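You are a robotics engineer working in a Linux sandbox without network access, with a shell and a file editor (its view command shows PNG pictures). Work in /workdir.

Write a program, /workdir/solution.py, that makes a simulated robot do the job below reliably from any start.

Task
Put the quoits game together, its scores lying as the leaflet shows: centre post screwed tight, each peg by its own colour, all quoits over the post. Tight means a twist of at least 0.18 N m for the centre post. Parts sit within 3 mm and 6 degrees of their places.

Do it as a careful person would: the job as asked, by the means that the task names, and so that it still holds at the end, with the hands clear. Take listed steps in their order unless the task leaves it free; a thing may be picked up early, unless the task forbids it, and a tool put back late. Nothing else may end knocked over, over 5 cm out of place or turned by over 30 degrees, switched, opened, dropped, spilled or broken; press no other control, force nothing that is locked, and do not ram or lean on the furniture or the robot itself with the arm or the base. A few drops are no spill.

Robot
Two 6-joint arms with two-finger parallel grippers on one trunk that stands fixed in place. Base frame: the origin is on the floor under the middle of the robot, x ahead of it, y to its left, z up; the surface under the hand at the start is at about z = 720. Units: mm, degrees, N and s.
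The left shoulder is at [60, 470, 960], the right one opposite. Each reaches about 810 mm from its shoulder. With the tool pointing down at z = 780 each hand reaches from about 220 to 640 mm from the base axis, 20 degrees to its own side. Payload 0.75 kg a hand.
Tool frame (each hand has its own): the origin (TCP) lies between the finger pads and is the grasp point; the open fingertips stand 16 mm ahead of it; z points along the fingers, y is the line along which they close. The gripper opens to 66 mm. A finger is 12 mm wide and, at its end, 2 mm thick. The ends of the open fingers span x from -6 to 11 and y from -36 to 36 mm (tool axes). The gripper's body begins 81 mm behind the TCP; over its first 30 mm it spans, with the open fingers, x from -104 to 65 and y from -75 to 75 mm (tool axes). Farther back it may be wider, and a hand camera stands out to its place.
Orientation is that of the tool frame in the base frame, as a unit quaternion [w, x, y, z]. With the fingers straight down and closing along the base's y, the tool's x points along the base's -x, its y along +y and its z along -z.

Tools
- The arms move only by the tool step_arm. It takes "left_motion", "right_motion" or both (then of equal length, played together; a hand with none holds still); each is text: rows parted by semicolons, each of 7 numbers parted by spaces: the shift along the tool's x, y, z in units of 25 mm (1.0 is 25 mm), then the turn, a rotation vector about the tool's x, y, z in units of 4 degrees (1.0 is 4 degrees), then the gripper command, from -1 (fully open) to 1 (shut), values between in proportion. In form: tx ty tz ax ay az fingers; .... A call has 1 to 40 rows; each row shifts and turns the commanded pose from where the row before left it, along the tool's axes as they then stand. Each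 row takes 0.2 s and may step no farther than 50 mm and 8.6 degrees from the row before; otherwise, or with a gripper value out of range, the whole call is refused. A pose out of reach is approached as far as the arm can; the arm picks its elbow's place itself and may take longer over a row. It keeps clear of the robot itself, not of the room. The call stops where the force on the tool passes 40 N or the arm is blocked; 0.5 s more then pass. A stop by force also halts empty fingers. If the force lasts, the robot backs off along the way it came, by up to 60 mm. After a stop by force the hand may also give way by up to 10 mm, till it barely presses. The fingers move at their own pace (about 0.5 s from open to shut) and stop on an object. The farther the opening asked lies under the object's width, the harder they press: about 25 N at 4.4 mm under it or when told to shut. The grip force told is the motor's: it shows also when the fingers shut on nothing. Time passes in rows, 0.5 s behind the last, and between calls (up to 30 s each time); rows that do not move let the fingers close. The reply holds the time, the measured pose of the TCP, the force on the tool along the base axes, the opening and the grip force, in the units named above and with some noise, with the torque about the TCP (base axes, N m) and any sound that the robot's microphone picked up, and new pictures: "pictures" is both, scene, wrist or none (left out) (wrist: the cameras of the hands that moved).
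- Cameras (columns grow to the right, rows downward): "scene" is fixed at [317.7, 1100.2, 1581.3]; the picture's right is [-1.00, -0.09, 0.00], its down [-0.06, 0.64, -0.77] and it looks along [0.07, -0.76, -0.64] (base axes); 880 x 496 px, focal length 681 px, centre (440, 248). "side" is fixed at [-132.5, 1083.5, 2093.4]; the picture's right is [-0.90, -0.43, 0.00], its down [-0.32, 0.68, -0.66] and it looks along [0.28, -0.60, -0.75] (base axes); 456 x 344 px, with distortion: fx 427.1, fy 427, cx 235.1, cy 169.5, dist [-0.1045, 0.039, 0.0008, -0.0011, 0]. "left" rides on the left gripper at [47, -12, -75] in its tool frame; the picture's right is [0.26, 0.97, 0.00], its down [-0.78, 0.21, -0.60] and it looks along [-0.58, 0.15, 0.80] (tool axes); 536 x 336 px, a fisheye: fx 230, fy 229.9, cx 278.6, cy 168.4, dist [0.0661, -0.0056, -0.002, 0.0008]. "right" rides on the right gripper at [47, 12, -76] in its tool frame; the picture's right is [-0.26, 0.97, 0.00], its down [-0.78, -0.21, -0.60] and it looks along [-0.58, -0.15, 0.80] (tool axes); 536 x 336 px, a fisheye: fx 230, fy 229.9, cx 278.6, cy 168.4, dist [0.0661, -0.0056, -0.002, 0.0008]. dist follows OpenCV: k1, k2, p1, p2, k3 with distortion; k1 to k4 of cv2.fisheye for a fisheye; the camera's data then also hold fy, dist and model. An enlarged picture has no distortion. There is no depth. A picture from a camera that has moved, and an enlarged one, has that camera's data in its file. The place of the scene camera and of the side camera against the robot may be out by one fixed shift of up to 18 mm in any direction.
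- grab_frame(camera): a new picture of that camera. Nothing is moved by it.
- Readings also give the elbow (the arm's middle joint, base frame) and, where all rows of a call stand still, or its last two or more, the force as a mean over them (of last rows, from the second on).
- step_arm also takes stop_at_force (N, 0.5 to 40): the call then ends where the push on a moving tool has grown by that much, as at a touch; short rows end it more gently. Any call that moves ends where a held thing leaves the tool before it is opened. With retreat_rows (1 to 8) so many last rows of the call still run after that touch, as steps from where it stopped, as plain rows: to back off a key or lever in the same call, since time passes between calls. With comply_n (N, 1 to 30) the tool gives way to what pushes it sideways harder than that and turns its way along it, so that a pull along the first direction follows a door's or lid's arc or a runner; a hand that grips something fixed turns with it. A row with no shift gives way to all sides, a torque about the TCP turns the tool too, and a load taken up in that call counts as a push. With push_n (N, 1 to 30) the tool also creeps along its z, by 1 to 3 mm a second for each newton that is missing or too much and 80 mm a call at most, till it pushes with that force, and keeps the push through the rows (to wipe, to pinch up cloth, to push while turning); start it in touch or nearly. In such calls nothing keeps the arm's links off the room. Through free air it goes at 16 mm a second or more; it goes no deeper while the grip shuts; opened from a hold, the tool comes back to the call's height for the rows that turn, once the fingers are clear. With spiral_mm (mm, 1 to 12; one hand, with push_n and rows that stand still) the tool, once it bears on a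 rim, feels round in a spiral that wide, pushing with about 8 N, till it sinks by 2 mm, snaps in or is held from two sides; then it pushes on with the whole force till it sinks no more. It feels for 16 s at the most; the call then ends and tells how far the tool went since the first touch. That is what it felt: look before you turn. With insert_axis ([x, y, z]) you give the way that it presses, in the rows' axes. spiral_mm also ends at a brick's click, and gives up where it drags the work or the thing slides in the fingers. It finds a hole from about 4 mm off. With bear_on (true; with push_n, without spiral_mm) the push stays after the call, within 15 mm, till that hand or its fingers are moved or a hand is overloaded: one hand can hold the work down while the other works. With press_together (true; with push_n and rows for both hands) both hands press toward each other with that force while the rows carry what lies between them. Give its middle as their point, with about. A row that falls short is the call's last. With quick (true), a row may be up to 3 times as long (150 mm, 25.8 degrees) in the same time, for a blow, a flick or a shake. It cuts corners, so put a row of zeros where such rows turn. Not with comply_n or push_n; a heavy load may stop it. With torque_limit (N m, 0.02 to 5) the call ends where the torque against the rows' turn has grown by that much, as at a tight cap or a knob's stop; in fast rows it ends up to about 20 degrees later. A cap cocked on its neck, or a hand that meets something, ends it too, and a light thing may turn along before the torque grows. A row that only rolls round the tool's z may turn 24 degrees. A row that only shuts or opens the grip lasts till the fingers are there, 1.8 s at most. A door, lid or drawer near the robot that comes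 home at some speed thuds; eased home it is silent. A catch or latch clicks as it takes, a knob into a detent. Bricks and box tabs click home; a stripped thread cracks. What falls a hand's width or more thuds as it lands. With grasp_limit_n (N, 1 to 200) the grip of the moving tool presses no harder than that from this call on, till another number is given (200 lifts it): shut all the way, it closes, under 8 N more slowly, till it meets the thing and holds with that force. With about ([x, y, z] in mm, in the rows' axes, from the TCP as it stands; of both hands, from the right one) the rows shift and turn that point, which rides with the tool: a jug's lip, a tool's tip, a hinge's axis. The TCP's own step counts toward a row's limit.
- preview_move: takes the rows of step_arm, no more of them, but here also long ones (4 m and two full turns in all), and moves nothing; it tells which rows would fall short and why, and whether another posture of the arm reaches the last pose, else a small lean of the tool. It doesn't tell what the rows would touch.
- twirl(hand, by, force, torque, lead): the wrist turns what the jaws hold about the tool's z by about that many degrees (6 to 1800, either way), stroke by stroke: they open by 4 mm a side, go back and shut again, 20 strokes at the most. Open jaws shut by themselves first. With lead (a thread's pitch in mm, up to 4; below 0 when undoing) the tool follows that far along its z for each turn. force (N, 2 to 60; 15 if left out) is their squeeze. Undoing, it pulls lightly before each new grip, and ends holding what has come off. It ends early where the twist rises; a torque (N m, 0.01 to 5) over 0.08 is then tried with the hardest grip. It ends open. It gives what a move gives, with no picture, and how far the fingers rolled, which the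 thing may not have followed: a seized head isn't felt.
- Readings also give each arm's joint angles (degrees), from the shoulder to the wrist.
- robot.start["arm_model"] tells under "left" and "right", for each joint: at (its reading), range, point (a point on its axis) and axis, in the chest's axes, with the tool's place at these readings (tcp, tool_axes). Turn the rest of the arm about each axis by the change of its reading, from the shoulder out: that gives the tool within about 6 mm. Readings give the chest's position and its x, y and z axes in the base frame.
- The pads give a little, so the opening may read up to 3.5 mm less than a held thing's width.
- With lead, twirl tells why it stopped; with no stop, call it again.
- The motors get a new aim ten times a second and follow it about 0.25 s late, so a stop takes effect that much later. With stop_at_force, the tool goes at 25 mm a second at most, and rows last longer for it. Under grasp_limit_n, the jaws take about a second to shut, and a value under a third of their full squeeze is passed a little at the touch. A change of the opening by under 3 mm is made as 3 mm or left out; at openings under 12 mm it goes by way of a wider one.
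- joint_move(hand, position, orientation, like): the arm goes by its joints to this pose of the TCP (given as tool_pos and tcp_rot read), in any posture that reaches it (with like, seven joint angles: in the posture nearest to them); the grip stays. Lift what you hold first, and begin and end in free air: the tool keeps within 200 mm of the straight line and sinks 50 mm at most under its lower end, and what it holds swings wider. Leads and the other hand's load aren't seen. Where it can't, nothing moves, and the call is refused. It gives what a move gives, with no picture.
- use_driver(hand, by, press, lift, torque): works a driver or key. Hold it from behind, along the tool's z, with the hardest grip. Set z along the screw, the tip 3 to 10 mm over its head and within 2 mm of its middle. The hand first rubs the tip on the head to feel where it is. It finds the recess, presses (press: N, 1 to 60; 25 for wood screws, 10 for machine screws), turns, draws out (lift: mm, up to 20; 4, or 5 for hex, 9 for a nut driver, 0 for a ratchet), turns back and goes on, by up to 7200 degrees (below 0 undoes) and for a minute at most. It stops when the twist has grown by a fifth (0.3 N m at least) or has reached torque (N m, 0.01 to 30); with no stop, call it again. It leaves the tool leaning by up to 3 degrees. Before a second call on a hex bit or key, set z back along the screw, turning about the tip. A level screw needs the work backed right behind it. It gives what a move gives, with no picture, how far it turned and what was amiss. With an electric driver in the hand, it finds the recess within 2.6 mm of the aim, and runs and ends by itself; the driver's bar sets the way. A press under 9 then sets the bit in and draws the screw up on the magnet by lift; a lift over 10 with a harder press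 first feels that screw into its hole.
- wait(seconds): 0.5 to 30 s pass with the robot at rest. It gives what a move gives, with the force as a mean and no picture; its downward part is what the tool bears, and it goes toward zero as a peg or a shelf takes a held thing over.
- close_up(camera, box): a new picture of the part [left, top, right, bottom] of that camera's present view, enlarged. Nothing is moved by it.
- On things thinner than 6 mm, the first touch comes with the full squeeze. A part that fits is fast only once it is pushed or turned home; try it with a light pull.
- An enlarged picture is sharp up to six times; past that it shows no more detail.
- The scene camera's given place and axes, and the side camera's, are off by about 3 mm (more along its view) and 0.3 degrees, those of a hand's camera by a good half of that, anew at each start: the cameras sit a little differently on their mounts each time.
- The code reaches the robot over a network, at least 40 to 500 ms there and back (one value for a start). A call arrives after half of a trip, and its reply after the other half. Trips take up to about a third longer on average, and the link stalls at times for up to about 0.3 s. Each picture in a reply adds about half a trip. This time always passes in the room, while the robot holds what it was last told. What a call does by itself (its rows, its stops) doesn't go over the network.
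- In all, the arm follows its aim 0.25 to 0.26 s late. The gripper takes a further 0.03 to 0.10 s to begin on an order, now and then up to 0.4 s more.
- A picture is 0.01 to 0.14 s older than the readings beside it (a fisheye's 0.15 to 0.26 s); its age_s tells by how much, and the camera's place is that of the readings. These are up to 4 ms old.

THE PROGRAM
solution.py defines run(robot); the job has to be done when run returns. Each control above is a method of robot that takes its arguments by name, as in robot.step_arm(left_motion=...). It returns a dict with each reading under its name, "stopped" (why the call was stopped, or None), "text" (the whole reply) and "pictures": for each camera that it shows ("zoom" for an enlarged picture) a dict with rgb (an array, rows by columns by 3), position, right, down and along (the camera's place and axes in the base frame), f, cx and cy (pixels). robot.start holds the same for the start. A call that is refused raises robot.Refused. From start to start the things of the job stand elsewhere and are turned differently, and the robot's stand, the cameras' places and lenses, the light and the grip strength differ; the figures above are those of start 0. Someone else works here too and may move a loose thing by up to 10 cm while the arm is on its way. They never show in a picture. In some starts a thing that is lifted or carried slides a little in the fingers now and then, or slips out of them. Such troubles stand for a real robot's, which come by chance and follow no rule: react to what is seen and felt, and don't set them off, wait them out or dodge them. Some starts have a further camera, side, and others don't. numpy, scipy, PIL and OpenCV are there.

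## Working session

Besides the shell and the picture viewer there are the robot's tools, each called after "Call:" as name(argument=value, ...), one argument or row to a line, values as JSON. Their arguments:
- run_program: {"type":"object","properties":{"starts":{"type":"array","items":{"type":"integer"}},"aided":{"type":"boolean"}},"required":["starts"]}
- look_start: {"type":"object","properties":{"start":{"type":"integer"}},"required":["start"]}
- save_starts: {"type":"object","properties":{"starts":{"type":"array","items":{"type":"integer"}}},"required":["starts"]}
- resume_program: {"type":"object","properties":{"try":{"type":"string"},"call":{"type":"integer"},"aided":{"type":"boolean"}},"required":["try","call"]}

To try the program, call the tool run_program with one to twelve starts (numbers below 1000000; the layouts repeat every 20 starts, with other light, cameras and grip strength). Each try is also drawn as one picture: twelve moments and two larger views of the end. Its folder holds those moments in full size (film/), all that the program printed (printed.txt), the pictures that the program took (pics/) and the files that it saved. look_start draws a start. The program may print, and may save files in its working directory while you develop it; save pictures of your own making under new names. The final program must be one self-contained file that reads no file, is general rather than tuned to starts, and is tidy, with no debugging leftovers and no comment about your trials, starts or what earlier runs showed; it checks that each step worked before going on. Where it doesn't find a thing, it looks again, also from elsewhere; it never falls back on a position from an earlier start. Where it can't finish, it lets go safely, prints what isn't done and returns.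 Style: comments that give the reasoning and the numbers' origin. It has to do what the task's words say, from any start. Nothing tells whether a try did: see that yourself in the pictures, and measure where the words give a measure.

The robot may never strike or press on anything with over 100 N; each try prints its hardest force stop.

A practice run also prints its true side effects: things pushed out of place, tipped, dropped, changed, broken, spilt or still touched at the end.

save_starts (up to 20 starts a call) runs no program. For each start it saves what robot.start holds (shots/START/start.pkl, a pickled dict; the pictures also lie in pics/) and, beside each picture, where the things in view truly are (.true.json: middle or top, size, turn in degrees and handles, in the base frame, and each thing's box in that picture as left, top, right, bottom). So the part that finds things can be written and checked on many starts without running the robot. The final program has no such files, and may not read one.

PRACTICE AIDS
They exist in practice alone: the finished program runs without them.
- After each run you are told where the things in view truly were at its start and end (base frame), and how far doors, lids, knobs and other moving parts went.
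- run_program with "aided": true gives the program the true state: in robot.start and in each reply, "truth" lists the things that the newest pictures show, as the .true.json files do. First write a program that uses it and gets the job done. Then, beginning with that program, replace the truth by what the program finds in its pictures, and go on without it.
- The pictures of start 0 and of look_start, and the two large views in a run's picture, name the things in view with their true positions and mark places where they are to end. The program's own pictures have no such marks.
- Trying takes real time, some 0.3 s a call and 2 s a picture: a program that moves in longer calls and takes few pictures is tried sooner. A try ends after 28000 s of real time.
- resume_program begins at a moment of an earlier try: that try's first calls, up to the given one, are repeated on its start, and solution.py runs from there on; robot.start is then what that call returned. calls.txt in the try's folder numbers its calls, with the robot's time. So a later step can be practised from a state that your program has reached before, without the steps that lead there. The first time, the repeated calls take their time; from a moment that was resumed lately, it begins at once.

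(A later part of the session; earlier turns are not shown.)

```bash
cd /workdir; cat parts/p7* ; cat src/exp_tilt.py; cat src/sol_dev.py; cat src/dev.py; cat src/core.py src/ed.py src/replay.py src/mkck.py src/show.sh src/crop.py
```

```text
# ---------------------------------------------------------------------------------------------
# Handling the parts.
# ---------------------------------------------------------------------------------------------

class Hands:
    """Looking for things, taking them and setting them down, with either arm."""

    IN_HAND = (1.5, 0.4, 1.5, 1.0, 3.0, 1.0)  # the pads fix y and the turns about x and z

    def __init__(self, robot):
        self.robot, self.world = robot, World()
        self.arms = [Arm(robot, self.world, hand) for hand in ("left", "right")]
        self.planner = Planner(self.world, self.arms)

    def park(self, arm):
        if not arm.parked:
            arm.travel(pose(looking_down(0), (300, np.sign(arm.kinematics.shoulder[1]) * 540, 1000)))
            arm.parked = True

    def free(self, arm):
        """Gets the other arm out of this arm's way."""
        for other in self.arms:
            if other is not arm:
                self.park(other)

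    def sweep(self, arm, stations):
        """Pictures from above; stations are x, y (toward the arm's side), yaw and lean."""
        side, views = np.sign(arm.kinematics.shoulder[1]), []
        for x, y, yaw, lean in stations:
            arm.travel(pose(looking_down(side * yaw, lean), (x, side * y, 1000)), FULL_OPENING)
            views.append((arm.look().picture, arm.camera.pose))
        self.park(arm)
        return views

    def survey(self):
        world, views = self.world, []
        for arm in self.arms:
            arm.find_fingers(self.robot.start["pictures"][arm.hand])
            arm.look(self.robot.start["pictures"][arm.hand])
        for arm in self.arms[::-1]:
            views += self.sweep(arm, [(330, 100, 0, -12), (370, 120, -20, 22), (370, 330, 0, 22), (330, 340, 20, -12)])
        dbg("leaflet", world.fit_leaflet(views), world.leaflet.pose[:3, 3], heading(world.leaflet.pose[:, 0]))
        world.fit_rack()
        self.planner.mark_area()

    def look_at(self, point, away=200.0, turn=0.0, arms=None):
        """Points a hand camera at a point from that far away; turn asks for another side."""
        options = []
        for arm, yaw, lean in itertools.product(arms or self.arms, range(0, 360, 30), (0, 15, -15, 30, 45)):
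            R = looking_down(yaw, lean)
            T = pose(R, point - away * R[:, 2])
            strain = self.planner.strain(arm, T, FULL_OPENING, [arm.held], 0)
            if strain is not None:
                side = wrap(yaw - turn - heading(point - arm.kinematics.shoulder))
                options.append((strain + lean_cost(lean) / 3 + (side / 45) ** 2 + arm.parked, arm, T))
        if not options:
            raise Setback("no camera gets to see there")
        _, arm, T = min(options, key=lambda option: option[0])
        self.free(arm)
        arm.travel(T, None if arm.held else FULL_OPENING)
        return arm.look()

    def seek(self, thing):
        """Looks for a thing that is not where it was, first there and then all over the table."""
        for turn in (0, 90, -90) if thing.known else ():
            if thing.misses:
                self.look_at(apply(thing.pose, thing.shape.middle), 270, turn)

    def take(self, thing, move):
        arm, grip = move.arm, move.grip
        planned = thing.pose @ grip.tool

        def goal(height=0.0):
            T = thing.pose @ grip.tool
            if thing.misses or distance(T, planned) > 15 or np.linalg.norm(untwist(inv(T) @ planned)[3:]) > 8:
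                raise Setback("the %s is not where it was" % thing.name)
            return shift(z=height) @ T

        dbg("TAKE", thing.name, arm.hand, grip.cost, untwist(grip.tool), arm.joints(planned))
        self.free(arm)
        arm.travel(goal(100), FULL_OPENING)
        arm.look()
        arm.opening = grip.opening
        arm.slide(goal(32), 15)
        arm.look()
        arm.settle(lambda: goal(32), PAD, 1.3)
        arm.slide(goal())
        arm.look()
        offset, _ = arm.error(goal(), PAD)
        # The closing fingers centre the thing; along x and z it stays where it is.
        slip = untwist(inv(arm.pose) @ thing.pose @ grip.tool) * (1, 0, 1, 0, 1, 0)
        arm.set_fingers(52 if thing in self.world.quoits else 0)
        dbg("closed", arm.width, arm.reply[arm.hand + "_grip_force"], arm.reply["stopped"])
        thing.put(arm.tool, twist(slip) @ inv(grip.tool), self.IN_HAND)
        before = thing.local
        dbg("lift", arm.slide(shift(z=45) @ arm.pose), arm.width)
        thing.loosen(self.IN_HAND)
        arm.look()
        dbg("in hand", untwist(thing.local @ inv(before)))

    def hover(self, arm, thing, place, height, point, tolerance):
        """Brings the held thing to that height over place()."""
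        def goal():
            return shift(z=height) @ place() @ inv(thing.local)

        arm.travel(shift(z=55) @ goal())
        thing.loosen(self.IN_HAND)
        arm.look()
        arm.slide(goal(), 15)
        arm.look()
        return arm.settle(goal, apply(thing.local, point), tolerance)

    def let_go(self, arm, thing, move, parent, local, sigmas):
        arm.set_fingers(move.grip.opening)
        thing.put(parent, local, sigmas)
        arm.slide(shift(z=70) @ arm.pose, 10)
        arm.look()

    def set_down(self, thing, move):
        arm, world = move.arm, self.world
        local = inv(world.table.pose) @ move.place
        dbg("SET DOWN", thing.name, move.place[:3, 3], arm.joints(move.place @ move.grip.tool))
        self.hover(arm, thing, lambda: world.table.pose @ local, 18, (0, 0, 0), 1.5)
        dbg("down", arm.slide(shift(z=-2) @ world.table.pose @ local @ inv(thing.local), 4))
        arm.error(world.table.pose @ local @ inv(thing.local), apply(thing.local, (0, 0, 0)))
        self.let_go(arm, thing, move, world.table, local, NUDGED)

    def bring(self, thing, places, purpose, ignore=()):
        """Takes the thing in a grip that gets it to one of the places, by way of the table if need be."""
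        for _ in range(3):
            options = places()
            move = self.planner.relayed(thing, options, purpose, ignore)
            if move is None:
                raise Setback("no arm can move the %s" % thing.name)
            self.take(thing, move)
            if any(move.place is place for place in options):
                return move
            self.set_down(thing, move)
        raise Setback("the %s doesn't get within reach" % thing.name)


class Job(Hands):
    def place_lower_bar(self):
        world, planner = self.world, self.planner
        cost, moving, site = planner.sites()[0]
        dbg("site", cost, moving, site[:3, 3], heading(site[:, 0]))
        planner.site = site
        for thing in planner.in_the_way(site, moving):
            spots = [T for variants in planner.spots(thing, thing.resting(), thing.pose[:3, 3])[:8] for T in variants]
            self.set_down(thing, self.bring(thing, lambda: spots, "carry"))
        if moving:
            self.set_down(world.lower, self.bring(world.lower, lambda: [site @ pose(rz(a)) for a in (0, 90, 180, 270)], "carry"))
        planner.site = world.lower.pose

    def join_bars(self):
        lower, upper, seat = self.world.lower, self.world.upper, pose(rz(90))
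        move = self.bring(upper, lambda: [lower.pose @ seat], "fit")
        arm = move.arm
        dbg("JOIN")
        self.hover(arm, upper, lambda: lower.pose @ seat, 44, (0, 0, 0), 0.5)
        for height in (22, -3):
            dbg("down", height, arm.slide(shift(z=height) @ lower.pose @ seat @ inv(upper.local), 4), arm.reply[arm.hand + "_contact_force"])
            arm.look()
            dbg("   at", untwist(inv(lower.pose @ seat) @ upper.pose))
        self.let_go(arm, upper, move, lower, seat, (1, 1, 5, 1, 2, 2))
        dbg("seated", untwist(inv(seat) @ upper.local))

    def stand_post(self):
        world, planner, post = self.world, self.planner, self.world.post
        spots = []
        for variants in planner.spots(post, np.eye(4), post.pose[:3, 3]):
            if len(spots) < 72 and planner.direct(post, variants[0], self.post_seats(), "screw")[0] < 3:
                spots += variants
        move = self.bring(post, lambda: spots, "stand")
        post.stances = [post.stances[0], np.eye(4)]
        self.set_down(post, move)

    def post_seats(self):
        return [self.world.lower.pose @ pose(rz(a), BAR_HEIGHT * UP) for a in range(0, 360, 15)]

    def screw_post(self):
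        world, post, lower = self.world, self.world.post, self.world.lower
        if not post.upright():
            self.stand_post()
        move = self.bring(post, self.post_seats, "screw")
        arm, seat = move.arm, inv(lower.pose) @ move.place
        dbg("SCREW")
        self.hover(arm, post, lambda: lower.pose @ seat, 28, (0, 0, 0), 0.7)
        for height in (18, 12, 7):
            dbg("down", height, arm.slide(shift(z=height) @ lower.pose @ seat @ inv(post.local), 3), arm.reply[arm.hand + "_contact_force"])
            arm.look()
            dbg("   at", untwist(inv(lower.pose @ seat) @ post.pose))
        post.put(lower, inv(lower.pose) @ post.pose, (1, 1, 3, 1, 1, 1))
        for k in range(4):
            r = arm.note(self.robot.twirl(hand=arm.hand, by=1440, lead=STUD_PITCH))
            dbg(r["text"][:420].replace("\n", " | "), r["stopped"])
            post.loosen((1, 1, 5, 1, 1, 1))
            lower.loosen(NUDGED)
            arm.look()
            dbg("   post", untwist(inv(seat) @ post.local), "tool", untwist(inv(lower.pose) @ arm.pose), arm.width, heading(lower.pose[:, 0]))
            if r["stopped"]:
                break
        arm.lose_command()
        self.let_go(arm, post, move, lower, seat, (1, 1, 5, 1, 1, 1))
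        dbg("seated", untwist(inv(seat) @ post.local))

    def peg_seat(self, colour):
        x, y = {"red": (-1, 0), "blue": (1, 0), "yellow": (0, -1), "green": (0, 1)}[colour]
        return shift(x * HOLE_AT, y * HOLE_AT, BAR_HEIGHT - TENON_LENGTH)

    def plant_peg(self, colour):
        peg, lower = self.world.pegs[colour], self.world.lower
        move = self.bring(peg, lambda: [lower.pose @ self.peg_seat(colour) @ pose(rz(a)) for a in range(0, 360, 15)], "fit")
        arm, seat = move.arm, inv(lower.pose) @ move.place
        dbg("PLANT")
        self.hover(arm, peg, lambda: lower.pose @ seat, 28, (0, 0, 0), 0.7)
        for height in (18, 12, 6, -4):
            dbg("down", height, arm.slide(shift(z=height) @ lower.pose @ seat @ inv(peg.local), 3), arm.reply[arm.hand + "_contact_force"])
            peg.loosen((0.5, 0.2, 1, 0.5, 1, 0))
            arm.look()
            dbg("   at", untwist(inv(lower.pose @ seat) @ peg.pose))
        self.let_go(arm, peg, move, lower, seat, (1, 1, 5, 2, 2, 1))
        dbg("seated", untwist(inv(seat) @ peg.local))

    def ring_post(self, quoit):
        world, lower = self.world, self.world.lower
        level = BAR_HEIGHT + ROPE_RADIUS * (1 + 2 * sum(q.parent is lower for q in world.quoits))
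        above = max(level + 2, 41)
        move = self.bring(quoit, lambda: [lower.pose @ pose(rz(a), above * UP) for a in range(0, 360, 15)], "fit",
                          [world.post, *world.quoits])
        arm, seat = move.arm, inv(lower.pose) @ move.place
        dbg("RING")
        self.hover(arm, quoit, lambda: lower.pose @ seat, 150 - above, (0, 0, 0), 1.2)
        for height in (50, 0):
            dbg("down", height, arm.slide(shift(z=height) @ lower.pose @ seat @ inv(quoit.local), 8), arm.reply[arm.hand + "_contact_force"], arm.width)
            arm.look()
            dbg("   at", untwist(inv(lower.pose @ seat) @ quoit.pose))
        self.let_go(arm, quoit, move, lower, shift(z=level), (2, 2, 2, 2, 2, 1))
        dbg("seated", untwist(quoit.local))

    def attempt(self, step, *arguments):
        for _ in range(3):
            try:
                return step(*arguments)
            except Setback as why:
                dbg("SETBACK", why)
                if any(arm.held for arm in self.arms):
                    raise
                for thing in self.world.kit:
                    if thing.misses and thing.parent is self.world.table:
                        self.seek(thing)
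import sys; sys.path.insert(0,'/workdir/src')
from dev import *
def run(robot):
    rob=Rec(robot)
    try: go(rob)
    finally: rob.save()
def extra(r): return [l for l in r['text'].split('\n') if l[:4] not in ('left','righ','ches','cloc')]
def go(rob):
    J=load_ck('/workdir/runs/011_start0/ck_127.pkl',rob); W=J.world; arm=J.arms[0]; post,lower=W.post,W.lower
    for a in J.arms: a.sag=a.lag-a.sense*a.FRICTION
    for colour,off in zip(COLOURS,[(1.5,0),(0,1.5),(-1.5,0),(0,-1.5)]):
        peg=W.pegs[colour]
        move = J.bring(peg, lambda: [lower.pose @ J.peg_seat(colour) @ pose(rz(a)) for a in range(0, 360, 15)], "fit")
        arm, seat = move.arm, inv(lower.pose) @ move.place
        tr(rob,colour)
        axes=move.grip.tool[:3,:3]
        def at(tag):
            peg.loosen((0.3, 0.1, 0.5, 0.5, 2, 0)); lower.loosen((.3,.3,0,0,0,.1)); arm.look(); e=untwist(inv(lower.pose @ seat) @ peg.pose)
            dbg(tag, e[:3]@axes*(1,1,-1), e[3:]@axes,'inhand',untwist(peg.local@move.grip.tool),arm.reply['left_contact_force']); tr(rob,colour)
        for trial in range(4):
            sgn=(-1)**trial
            f=axes[:,1]*sgn; d=axes[:,:2]@off*(trial==0)
            def place(ahead,height,tilt): return lower.pose@seat@pose(rot(np.cross(UP,f)*tilt),d+f*ahead+height*UP)
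            def tool(*a): return place(*a)@inv(peg.local)
            if trial==0: J.hover(arm, peg, lambda: place(-3,0,12), 23, (0, 0, 0), 0.9)
            else: arm.settle(lambda: tool(-3,23,12), apply(peg.local,(0,0,0)), 0.9)
            at('over')
            arm.slide(tool(-3,12.5,12),2); at('dip')
            arm.slide(tool(3,10.5,12),0.8); at('sweep')
            path=[arm.joints(tool(3-2*s,10.5-s,12*(1-s))) for s in np.linspace(0,1,11)]
            arm.run(arm.commands(path+path[-1:],np.clip((path[-1]-path[0])/0.4,-1,1))); at('straight')
            if (inv(lower.pose@seat)@peg.pose)[2,3]<13: break
            arm.slide(shift(z=10)@arm.pose,3)
        else: return
        d=0*UP
        arm.slide(tool(0,-1,0),2); at('down')
        a0=arm.aim
        for F in (8,16,24):
            arm.play(list(np.linspace(arm.aim,a0+arm.give(F,apply(peg.local,(0,0,0))),4))); at('press%d'%F); dbg(extra(arm.reply))
        arm.play(list(np.linspace(arm.aim,arm.tool.q+arm.sag,4))); at('ease')
        J.let_go(arm, peg, move, lower, seat, (1, 1, 5, 2, 2, 1))
        dbg("seated", untwist(inv(seat) @ peg.local)); tr(rob,colour,'lower')
import sys; sys.path.insert(0,'/workdir/src')
from dev import *
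def run(robot):
    rob=Rec(robot)
    try: go(rob)
    finally: rob.save()
def go(rob):
    J=Job(rob); J.survey()
    J.attempt(J.place_lower_bar)
    J.attempt(J.join_bars)
    J.attempt(J.screw_post)
    for c in COLOURS: J.attempt(J.plant_peg,c)
    for q in J.world.quoits: J.attempt(J.ring_post,q)
# development hooks: overlays, logs
import sys; sys.path.insert(0,'/workdir/src')
import core, pickle, os, time
from core import *
def overlay(W,view,S=1.5):
    p=view.picture; im=cv2.resize(p.image[...,::-1].astype('u1'),None,fx=S,fy=S,interpolation=cv2.INTER_CUBIC)
    for t in W.things:
        if t.known:
            M=inv(view.camera.pose)@t.pose; pts=t.shape.edges(inv(M)[:3,3])[0]; px=p.project(apply(M,pts)); v=view.visibility(t,M)(pts,px)
            for u in px[v]: cv2.circle(im,tuple(((u+.5)*S).astype(int)),0,(0,0,255) if t.misses else (255,0,255),-1)
    return im
class Rec:
    """wraps the robot, records calls and replies"""
    def __init__(s,robot): s.r=robot; s.start=robot.start; s.Refused=robot.Refused; s.log=[('start',{},robot.start)]; s.truth=robot.start.get('truth'); s.n=0
    def __getattr__(s,name):
        def f(**k):
            s.n+=1
            try: r=getattr(s.r,name)(**k)
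            except s.Refused as e: s.log.append((name,k,('refused',str(e)))); raise
            s.log.append((name,k,r)); s.truth=r.get('truth') or s.truth; s.clock=r.get('clock',0) or s.__dict__.get('clock',0); return r
        return f
    def save(s):
        for _,_,r in s.log:
            if isinstance(r,dict):
                for p in (r.get('pictures') or {}).values():
                    if isinstance(p['rgb'],np.ndarray): p['rgb']=cv2.imencode('.png',p['rgb'])[1].tobytes()
        pickle.dump(s.log,open('log.pkl','wb'))
def loadlog(f):
    L=pickle.load(open(f,'rb'))
    for _,_,r in L:
        if isinstance(r,dict):
            for p in (r.get('pictures') or {}).values(): p['rgb']=cv2.imdecode(np.frombuffer(p['rgb'],'u1'),1)
    return L
class Replay:
    class Refused(Exception): pass
    class End(BaseException): pass
    def __init__(s,f): s.log=loadlog(f); s.start=s.log[0][2]; s.n=0
    def __getattr__(s,name):
        def f(**k):
            s.n+=1
            if s.n>=len(s.log) or s.log[s.n][0]!=name: print('replay ends at',s.n,name); raise Replay.End()
            r=s.log[s.n][2]
            if isinstance(r,tuple): raise s.Refused(r[1])
            return r
        return f
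LOG=None; SHOTS=True
def dbg(*a):
    global LOG
    if LOG is None: LOG=open('dbg.txt','w')
    print(*[round(float(x),2) if isinstance(x,(float,np.floating)) else x for x in a],file=LOG); LOG.flush()
core.dbg=dbg
_look=Arm.look; _track=World.track; _search=World.search; _fit=View.fit; _absorb=World.absorb
notes=[]; last={}
def fit(s,t,M,sp):
    f=_fit(s,t,M,sp); last['f']=f; last['gate']=''; return f
def absorb(s,t,c,f):
    r=_absorb(s,t,c,f); last['gate']='' if r else 'GATE'; return r
def nm(t): return t.name[:3] if t.name[0]!='q' else 'q'+t.name[-1]
def track(s,t,v):
    last['f']=None; r=_track(s,t,v); f=last['f']
    if f and f.in_view>=24: notes.append('%s:%d/%.2f%s%s'%(nm(t),f.in_view,f.quality,last['gate'],{True:'',False:'!',None:'?'}[r]))
    return r
def search(s,t,v):
    r=_search(s,t,v)
    if r: notes.append('FOUND-%s%s'%(nm(t),apply(t.pose,t.shape.middle).round()))
    return r
def look(s,data=None):
    notes.clear(); v=_look(s,data); n=s.robot.n
    tag='%03d%s'%(n,s.hand[0]); dbg('  look',tag,*notes)
    if SHOTS: os.makedirs('ov',exist_ok=True); cv2.imwrite('ov/%s.jpg'%tag,overlay(s.world,v),[1,88])
    return v
Arm.look=look; World.track=track; World.search=search; View.fit=fit; World.absorb=absorb
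_err=Arm.error
def error(s,g,p):
    o,t=_err(s,g,p); dbg('  err',o,t); return o,t
Arm.error=error
def compare(W,rob):
    for t in W.things:
        if t.known and rob.truth:
            c=apply(t.pose,t.shape.middle); key=t.name.split()[0]
            c2=[u for u in rob.truth if key in u['name'] and ('peg' in u['name'])==('peg' in t.name)]
            if c2:
                u=min(c2,key=lambda u:np.linalg.norm(c-u['centre'])); dbg('   cmp',t.name,c.round(1),'true',u['centre'],'yaw %.1f'%heading(t.pose[:,0]),u['yaw'],u['tilt'])
_play=Arm.play
JOINTS=False
def play(s,path,**k):
    a0,q0=s.aim,s.tool.q; r=_play(s,path,**k)
    if JOINTS: dbg('     n%d'%len(path),'back',path[min(1,len(path)-1)]-a0,'daim',path[-1]-a0,'dq',s.tool.q-q0,'lag',path[-1]-s.tool.q)
    return r
Arm.play=play
class _P(pickle.Pickler):
    def persistent_id(s,o): return 'robot' if isinstance(o,Rec) else None
def save_ck(J,f=None):
    with open(f or 'ck_%03d.pkl'%J.robot.n,'wb') as h: _P(h).dump(J)
def load_ck(f,rob):
    u=pickle.Unpickler(open(f,'rb')); u.persistent_load=lambda _:rob; return u.load()
def tr(rob,*keys):
    for u in rob.truth or ():
        if any(k in u['name'] for k in keys): dbg('      TRUE',u['name'],u['centre'],'yaw',u['yaw'],'tilt',u['tilt'],u['foot_top_z'])
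import glob
for _f in sorted(glob.glob('/workdir/parts/p*.py')): exec(compile(open(_f).read(),_f,'exec'))
np.set_printoptions(precision=2,suppress=True,linewidth=200)
PAL=dict(table=(170,130,90),paper=(255,255,255),wood=(90,170,230),post=(20,60,130),red=(0,0,255),blue=(255,0,0),green=(0,170,0),yellow=(0,255,255))
def classimg(p):
    o=np.zeros(p.image.shape,'f4')
    for k,m in zip(KINDS,p.maps): o=o*(1-m[...,None])+m[...,None]*np.array(PAL[k])
    return (o*(0.25+0.75*p.clear[...,None])).astype('u1')
def readT(r,h): return pose(Rotation.from_quat(np.roll(r[h+'_tcp_rot'],-1)).as_matrix(),r[h+'_tool_pos'])
class F:
    def __init__(s,p): s.p='/workdir/parts/'+p+'.py'; s.s=open(s.p).read()
    def rep(s,a,b):
        assert s.s.count(a)==1,(s.s.count(a),a); s.s=s.s.replace(a,b); return s
    def cut(s,a,b,new):
        assert s.s.count(a)==1,(s.s.count(a),a); i=s.s.index(a); j=s.s.index(b,i) if b else len(s.s); s.s=s.s[:i]+new+s.s[j:]; return s
    def __enter__(s): return s
    def __exit__(s,e,*a):
        if e is None: open(s.p,'w').write(s.s)
import sys,os; sys.path.insert(0,'/workdir'); sys.path.insert(0,'/workdir/src')
import dev, solution
f=os.path.abspath(sys.argv[1]); os.makedirs('/tmp/rp',exist_ok=True); os.chdir('/tmp/rp'); os.system('rm -rf ov')
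dev.JOINTS=len(sys.argv)>2
rob=dev.Rec(dev.Replay(f+'/log.pkl'))
try: solution.go(rob)
except dev.Replay.End: pass
# mkck.py rundir call... : replays with the present code and saves the state after those calls
import sys,os; sys.path.insert(0,'/workdir'); sys.path.insert(0,'/workdir/src')
import dev
from dev import *
f=os.path.abspath(sys.argv[1]); calls=[int(a) for a in sys.argv[2:]]; os.makedirs('/tmp/rp',exist_ok=True); os.chdir('/tmp/rp')
dev.SHOTS=False
class R(Replay):
    def __getattr__(s,name):
        g=Replay.__getattr__(s,name)
        def h(**k):
            return g(**k)
        return h
rob=Rec(Replay(f+'/log.pkl')); J=Job(rob)
_l=Arm.look
def look(s,data=None):
    v=_l(s,data)
    if rob.n in calls: save_ck(J,f+'/ck_%03d.pkl'%rob.n); print('saved',rob.n)
    if rob.n>=max(calls): sys.exit()
    return v
Arm.look=look
J.survey(); J.attempt(J.place_lower_bar); J.attempt(J.join_bars); J.attempt(J.screw_post)
for c in COLOURS: J.attempt(J.plant_peg,c)
d=${1:-$(ls -d /workdir/runs/* | tail -1)}
grep -v "  look " $d/dbg.txt | sed 's/TRUE //; s/cross bar//; s/centre//; s/\.0,/,/g; s/\.0\]/]/g; s/\.0 / /g' | sed 's/  */ /g' | cut -c1-${2:-200}
import sys,cv2; sys.path.insert(0,'/workdir/src'); import mont,glob
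# crop.py dir cols scale x0 y0 x1 y1 tags...
d,cols,sc=sys.argv[1],int(sys.argv[2]),float(sys.argv[3]); x0,y0,x1,y1=map(int,sys.argv[4:8]); ims=[]
for t in sys.argv[8:]:
    f=glob.glob('%s/ov/%03d?.jpg'%(d,int(t)))[0]; im=cv2.imread(f)[y0:y1,x0:x1].copy(); cv2.putText(im,t,(4,16),0,.5,(0,255,255),1); ims.append(im)
mont.mont(ims,'/workdir/v/a.png',cols,sc)
```

View /workdir/start0/pics/000_scene.png

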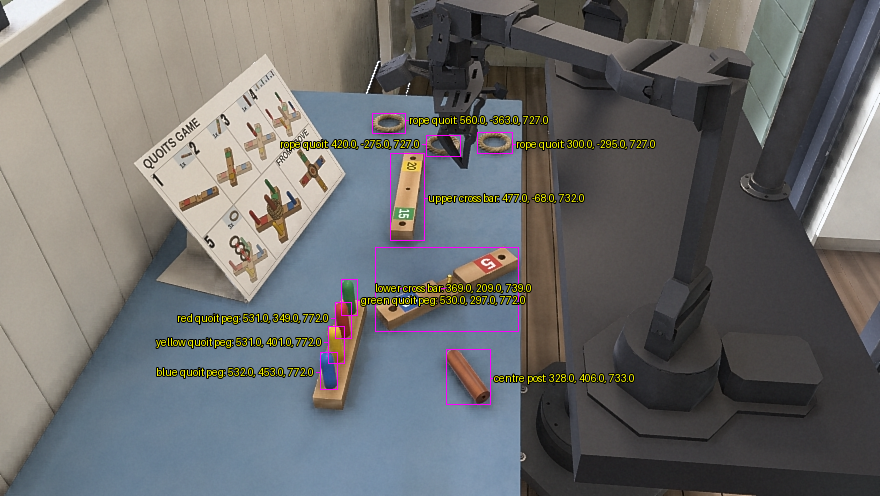

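```bash
cd /workdir; ls; ls runs shots; ls shots/3 shots/3/pics; cat shots/3/pics/*scene.true.json | head -80; cat runs/011_start0/printed.txt | tail -40
```

```text
parts
pics
runs
shots
solution.py
src
start0
v
runs:
002_start2
003_start2
004_start0
004_start5
005_start3
006_start0
006_start12
007_start0
007_start12
008_start0
008_start12
009_start0
009_start5
010_start0
011_start0
012_start0
013_start0
014_start0
015_start0
016_start0
017_start0
018_start0
019_start0
020_start0

shots:
0
1
10
11
12
13
14
15
16
17
18
19
2
3
4
5
6
7
8
9
shots/3:
pics
start.pkl

shots/3/pics:
000_left.json
000_left.png
000_left.true.json
000_right.json
000_right.png
000_right.true.json
000_scene.json
000_scene.png
000_scene.true.json
000_side.json
000_side.png
000_side.true.json
{"time_s": 0.0, "things": [{"name": "lower cross bar", "centre": [519.0, 17.0, 739.0], "size": [280.0, 44.0, 38.0], "yaw": 9.0, "tilt": 0, "foot_top_z": [720.0, 758.0], "box": [341, 232, 522, 288]}, {"name": "upper cross bar", "centre": [552.0, -201.0, 732.0], "size": [280.0, 44.0, 24.0], "yaw": -2.0, "tilt": 0, "foot_top_z": [720.0, 744.0], "box": [387, 155, 540, 213]}, {"name": "red quoit peg", "centre": [531.0, 310.0, 772.0], "size": [20.0, 20.0, 86.0], "yaw": -89.0, "tilt": 0, "foot_top_z": [729.0, 815.0], "box": [315, 347, 337, 394]}, {"name": "blue quoit peg", "centre": [529.0, 414.0, 772.0], "size": [20.0, 20.0, 86.0], "yaw": -89.0, "tilt": 0, "foot_top_z": [729.0, 815.0], "box": [268, 413, 294, 462]}, {"name": "green quoit peg", "centre": [532.0, 258.0, 772.0], "size": [20.0, 20.0, 86.0], "yaw": -89.0, "tilt": 0, "foot_top_z": [729.0, 815.0], "box": [336, 318, 356, 364]}, {"name": "yellow quoit peg", "centre": [530.0, 362.0, 772.0], "size": [20.0, 20.0, 86.0], "yaw": -89.0, "tilt": 0, "foot_top_z": [729.0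, 815.0], "box": [293, 378, 317, 426]}, {"name": "rope quoit", "centre": [324.0, -359.0, 727.0], "size": [82.0, 82.0, 14.0], "yaw": 163.0, "tilt": 0, "foot_top_z": [720.0, 734.0], "box": [583, 154, 627, 180]}, {"name": "rope quoit", "centre": [504.0, -323.0, 727.0], "size": [82.0, 82.0, 14.0], "yaw": 147.0, "tilt": 0, "foot_top_z": [720.0, 734.0], "box": [487, 145, 524, 170]}, {"name": "rope quoit", "centre": [692.0, -387.0, 727.0], "size": [82.0, 82.0, 14.0], "yaw": -97.0, "tilt": 0, "foot_top_z": [720.0, 734.0], "box": [411, 113, 450, 136]}, {"name": "centre post", "centre": [384.0, 137.0, 733.0], "size": [26.0, 26.0, 103.0], "yaw": 51.0, "tilt": 90, "foot_top_z": [720.0, 746.0], "box": [449, 315, 519, 356]}]}Traceback (most recent call last):
  File "<frozen runpy>", line 203, in _run_module_as_main
  File "<frozen runpy>", line 88, in _run_code
  File "solution.py", line 5, in run
    try: go(rob)
         ~~^^^^^
  File "solution.py", line 13, in go
    for q in J.world.quoits: J.attempt(J.ring_post,q)
                             ~~~~~~~~~^^^^^^^^^^^^^^^
  File "/workdir/parts/p7_job.py", line 244, in attempt
    return step(*arguments)
  File "/workdir/parts/p7_job.py", line 229, in ring_post
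    move = self.bring(quoit, lambda: [lower.pose @ pose(rz(a), above * UP) for a in range(0, 360, 15)], "fit",
                      [world.post, *world.quoits])
  File "/workdir/parts/p7_job.py", line 135, in bring
    self.take(thing, move)
    ~~~~~~~~~^^^^^^^^^^^^^
  File "/workdir/parts/p7_job.py", line 88, in take
    arm.look()
    ~~~~~~~~^^
  File "/workdir/src/dev.py", line 70, in look
    if SHOTS: os.makedirs('ov',exist_ok=True); cv2.imwrite('ov/%s.jpg'%tag,overlay(s.world,v),[1,88])
                                                                           ~~~~~~~^^^^^^^^^^^
  File "/workdir/src/dev.py", line 9, in overlay
    M=inv(view.camera.pose)@t.pose; pts=t.shape.edges(inv(M)[:3,3])[0]; px=p.project(apply(M,pts)); v=view.visibility(t,M)(pts,px)
                                                                                                      ~~~~~~~~~~~~~~~~~~~~^^^^^^^^
  File "/workdir/parts/p4_world.py", line 167, in visible
    shown = sample(self.picture.clear, pixels) > 0.9
            ~~~~~~^^^^^^^^^^^^^^^^^^^^^^^^^^^^
  File "/workdir/parts/p3_vision.py", line 14, in sample
    values = cv2.remap(image, grid, None, cv2.INTER_LINEAR, borderMode=cv2.BORDER_CONSTANT)
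cv2.error: OpenCV(4.12.0) /io/opencv/modules/imgproc/src/imgwarp.cpp:1703: error: (-215:Assertion failed) !_map1.empty() in function 'remap'
```

```bash
cd /workdir; for d in 012 013 014 015 016 017 018 019 020; do echo "== $d"; ls runs/${d}_start0 | tr '\n' ' '; echo; head -3 runs/${d}_start0/dbg.txt 2>/dev/null | cut -c1-150; done; grep -l sweep runs/*/dbg.txt
```

```text
== 012
calls.txt film film.png pics printed.txt solution.py z0.png z1.png z2.png z3.png z4.png z5.png 
== 013
calls.txt dbg.txt film film.png log.pkl ov pics printed.txt solution.py 
press q6 -1.0 lag [-0.11  0.85  0.54 -0.05 -0.37  0.17] F [-1.2, 0.0, 6.8] M [0.24, 0.07, -0.02] w 24.7 None []
  look 002l upp:220/1.00 red:69/1.00 gre:75/0.89 yel:25/1.00 cen:76/0.91 rac:119/1.00
      TRUE lower cross bar [401.0, 198.0, 739.0] yaw 165.0 tilt 0 [720.0, 758.0]
== 014
calls.txt ck_055.pkl dbg.txt film film.png log.pkl ov pics printed.txt solution.py 
down q6 -1.0 lag [ 0.1   0.5   0.17 -0.27 -0.17  0.44] F [-0.8, 0.5, 2.3] M [0.08, 0.05, 0.0] w 24.7 None []
press q6 -0.9 lag [ 0.03  1.46  1.13 -0.26  0.09  0.33] F [1.6, -1.0, 11.8] M [0.1, -0.09, 0.03] w 24.7 None []
  look 003l upp:214/1.00 red:73/1.00 gre:75/0.88 yel:30/1.00 cen:76/0.91 rac:120/1.00
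== 015
calls.txt ck_051.pkl dbg.txt film film.png log.pkl ov pics printed.txt solution.py 
down q6 -1.0 lag [ 0.1   0.5   0.17 -0.27 -0.17  0.44] F [-0.8, 0.5, 2.3] M [0.08, 0.05, 0.0] w 24.7 None []
press q6 -0.9 lag [ 0.03  1.46  1.13 -0.26  0.09  0.33] F [1.6, -1.0, 11.8] M [0.1, -0.09, 0.03] w 24.7 None []
  look 003l upp:214/1.00 red:73/1.00 gre:75/0.88 yel:30/1.00 cen:76/0.91 rac:120/1.00
== 016
calls.txt dbg.txt film film.png log.pkl ov pics printed.txt solution.py 
TAKE red peg left 0.0 [   0.05    2.54   52.99  126.96 -126.96   -0.1 ] [ 13.7   38.97  86.65  -0.    54.38 103.7 ]
  look 003l low:90/1.00 upp:94/1.00 red:65/0.91 blu:48/1.00 gre:50/1.00 yel:71/0.97 rac:102/1.00
  look 005l upp:90/1.00 red:91/0.86 blu:48/1.00 gre:50/1.00 yel:61/0.90 rac:62/1.00
== 017
calls.txt dbg.txt film film.png log.pkl ov pics printed.txt solution.py 
TAKE red peg left 0.0 [   0.05   -2.46   50.01 -127.23 -127.23    0.71] [ 14.27  39.5   86.3   -0.    54.19 -75.73]
  look 003l low:116/0.99 upp:55/1.00 red:64/0.95 gre:67/1.00 yel:39/1.00 rac:63/1.00
  look 005l low:61/1.00 upp:56/1.00 red:88/0.94 gre:58/1.00 yel:35/1.00 rac:40/1.00
== 018
calls.txt dbg.txt film film.png hole.png hole2.png ov peg.png pics printed.txt rack.png solution.py 
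  look 003l low:117/0.86 upp:93/1.00
  look 006l low:125/0.97 upp:94/1.00 cen:53/0.83
  look 009l low:115/1.00 upp:121/1.00 cen:48/0.88
== 019
calls.txt dbg.txt film film.png ov pics printed.txt solution.py 
  look 003l low:80/0.92 upp:112/1.00
  look 006l low:131/0.77 upp:96/1.00
== 020
calls.txt dbg.txt film film.png ov pics printed.txt solution.py 
  look 000l FOUND-low[370. 200. 739.] FOUND-upp[510. -79. 732.] FOUND-red[514. 357. 772.] FOUND-gre[517. 307. 772.] FOUND-cen[301. 394. 733.] FOUND-q1
  look 000r low:138/0.95 upp:207/0.95 q1:86/0.91 FOUND-q2[ 330. -311.  727.]
  look 002r low:182/0.89 upp:166/0.93 q1:46/0.96 q2:87/0.92 FOUND-q3[ 567. -363.  727.]
runs/017_start0/dbg.txt
```

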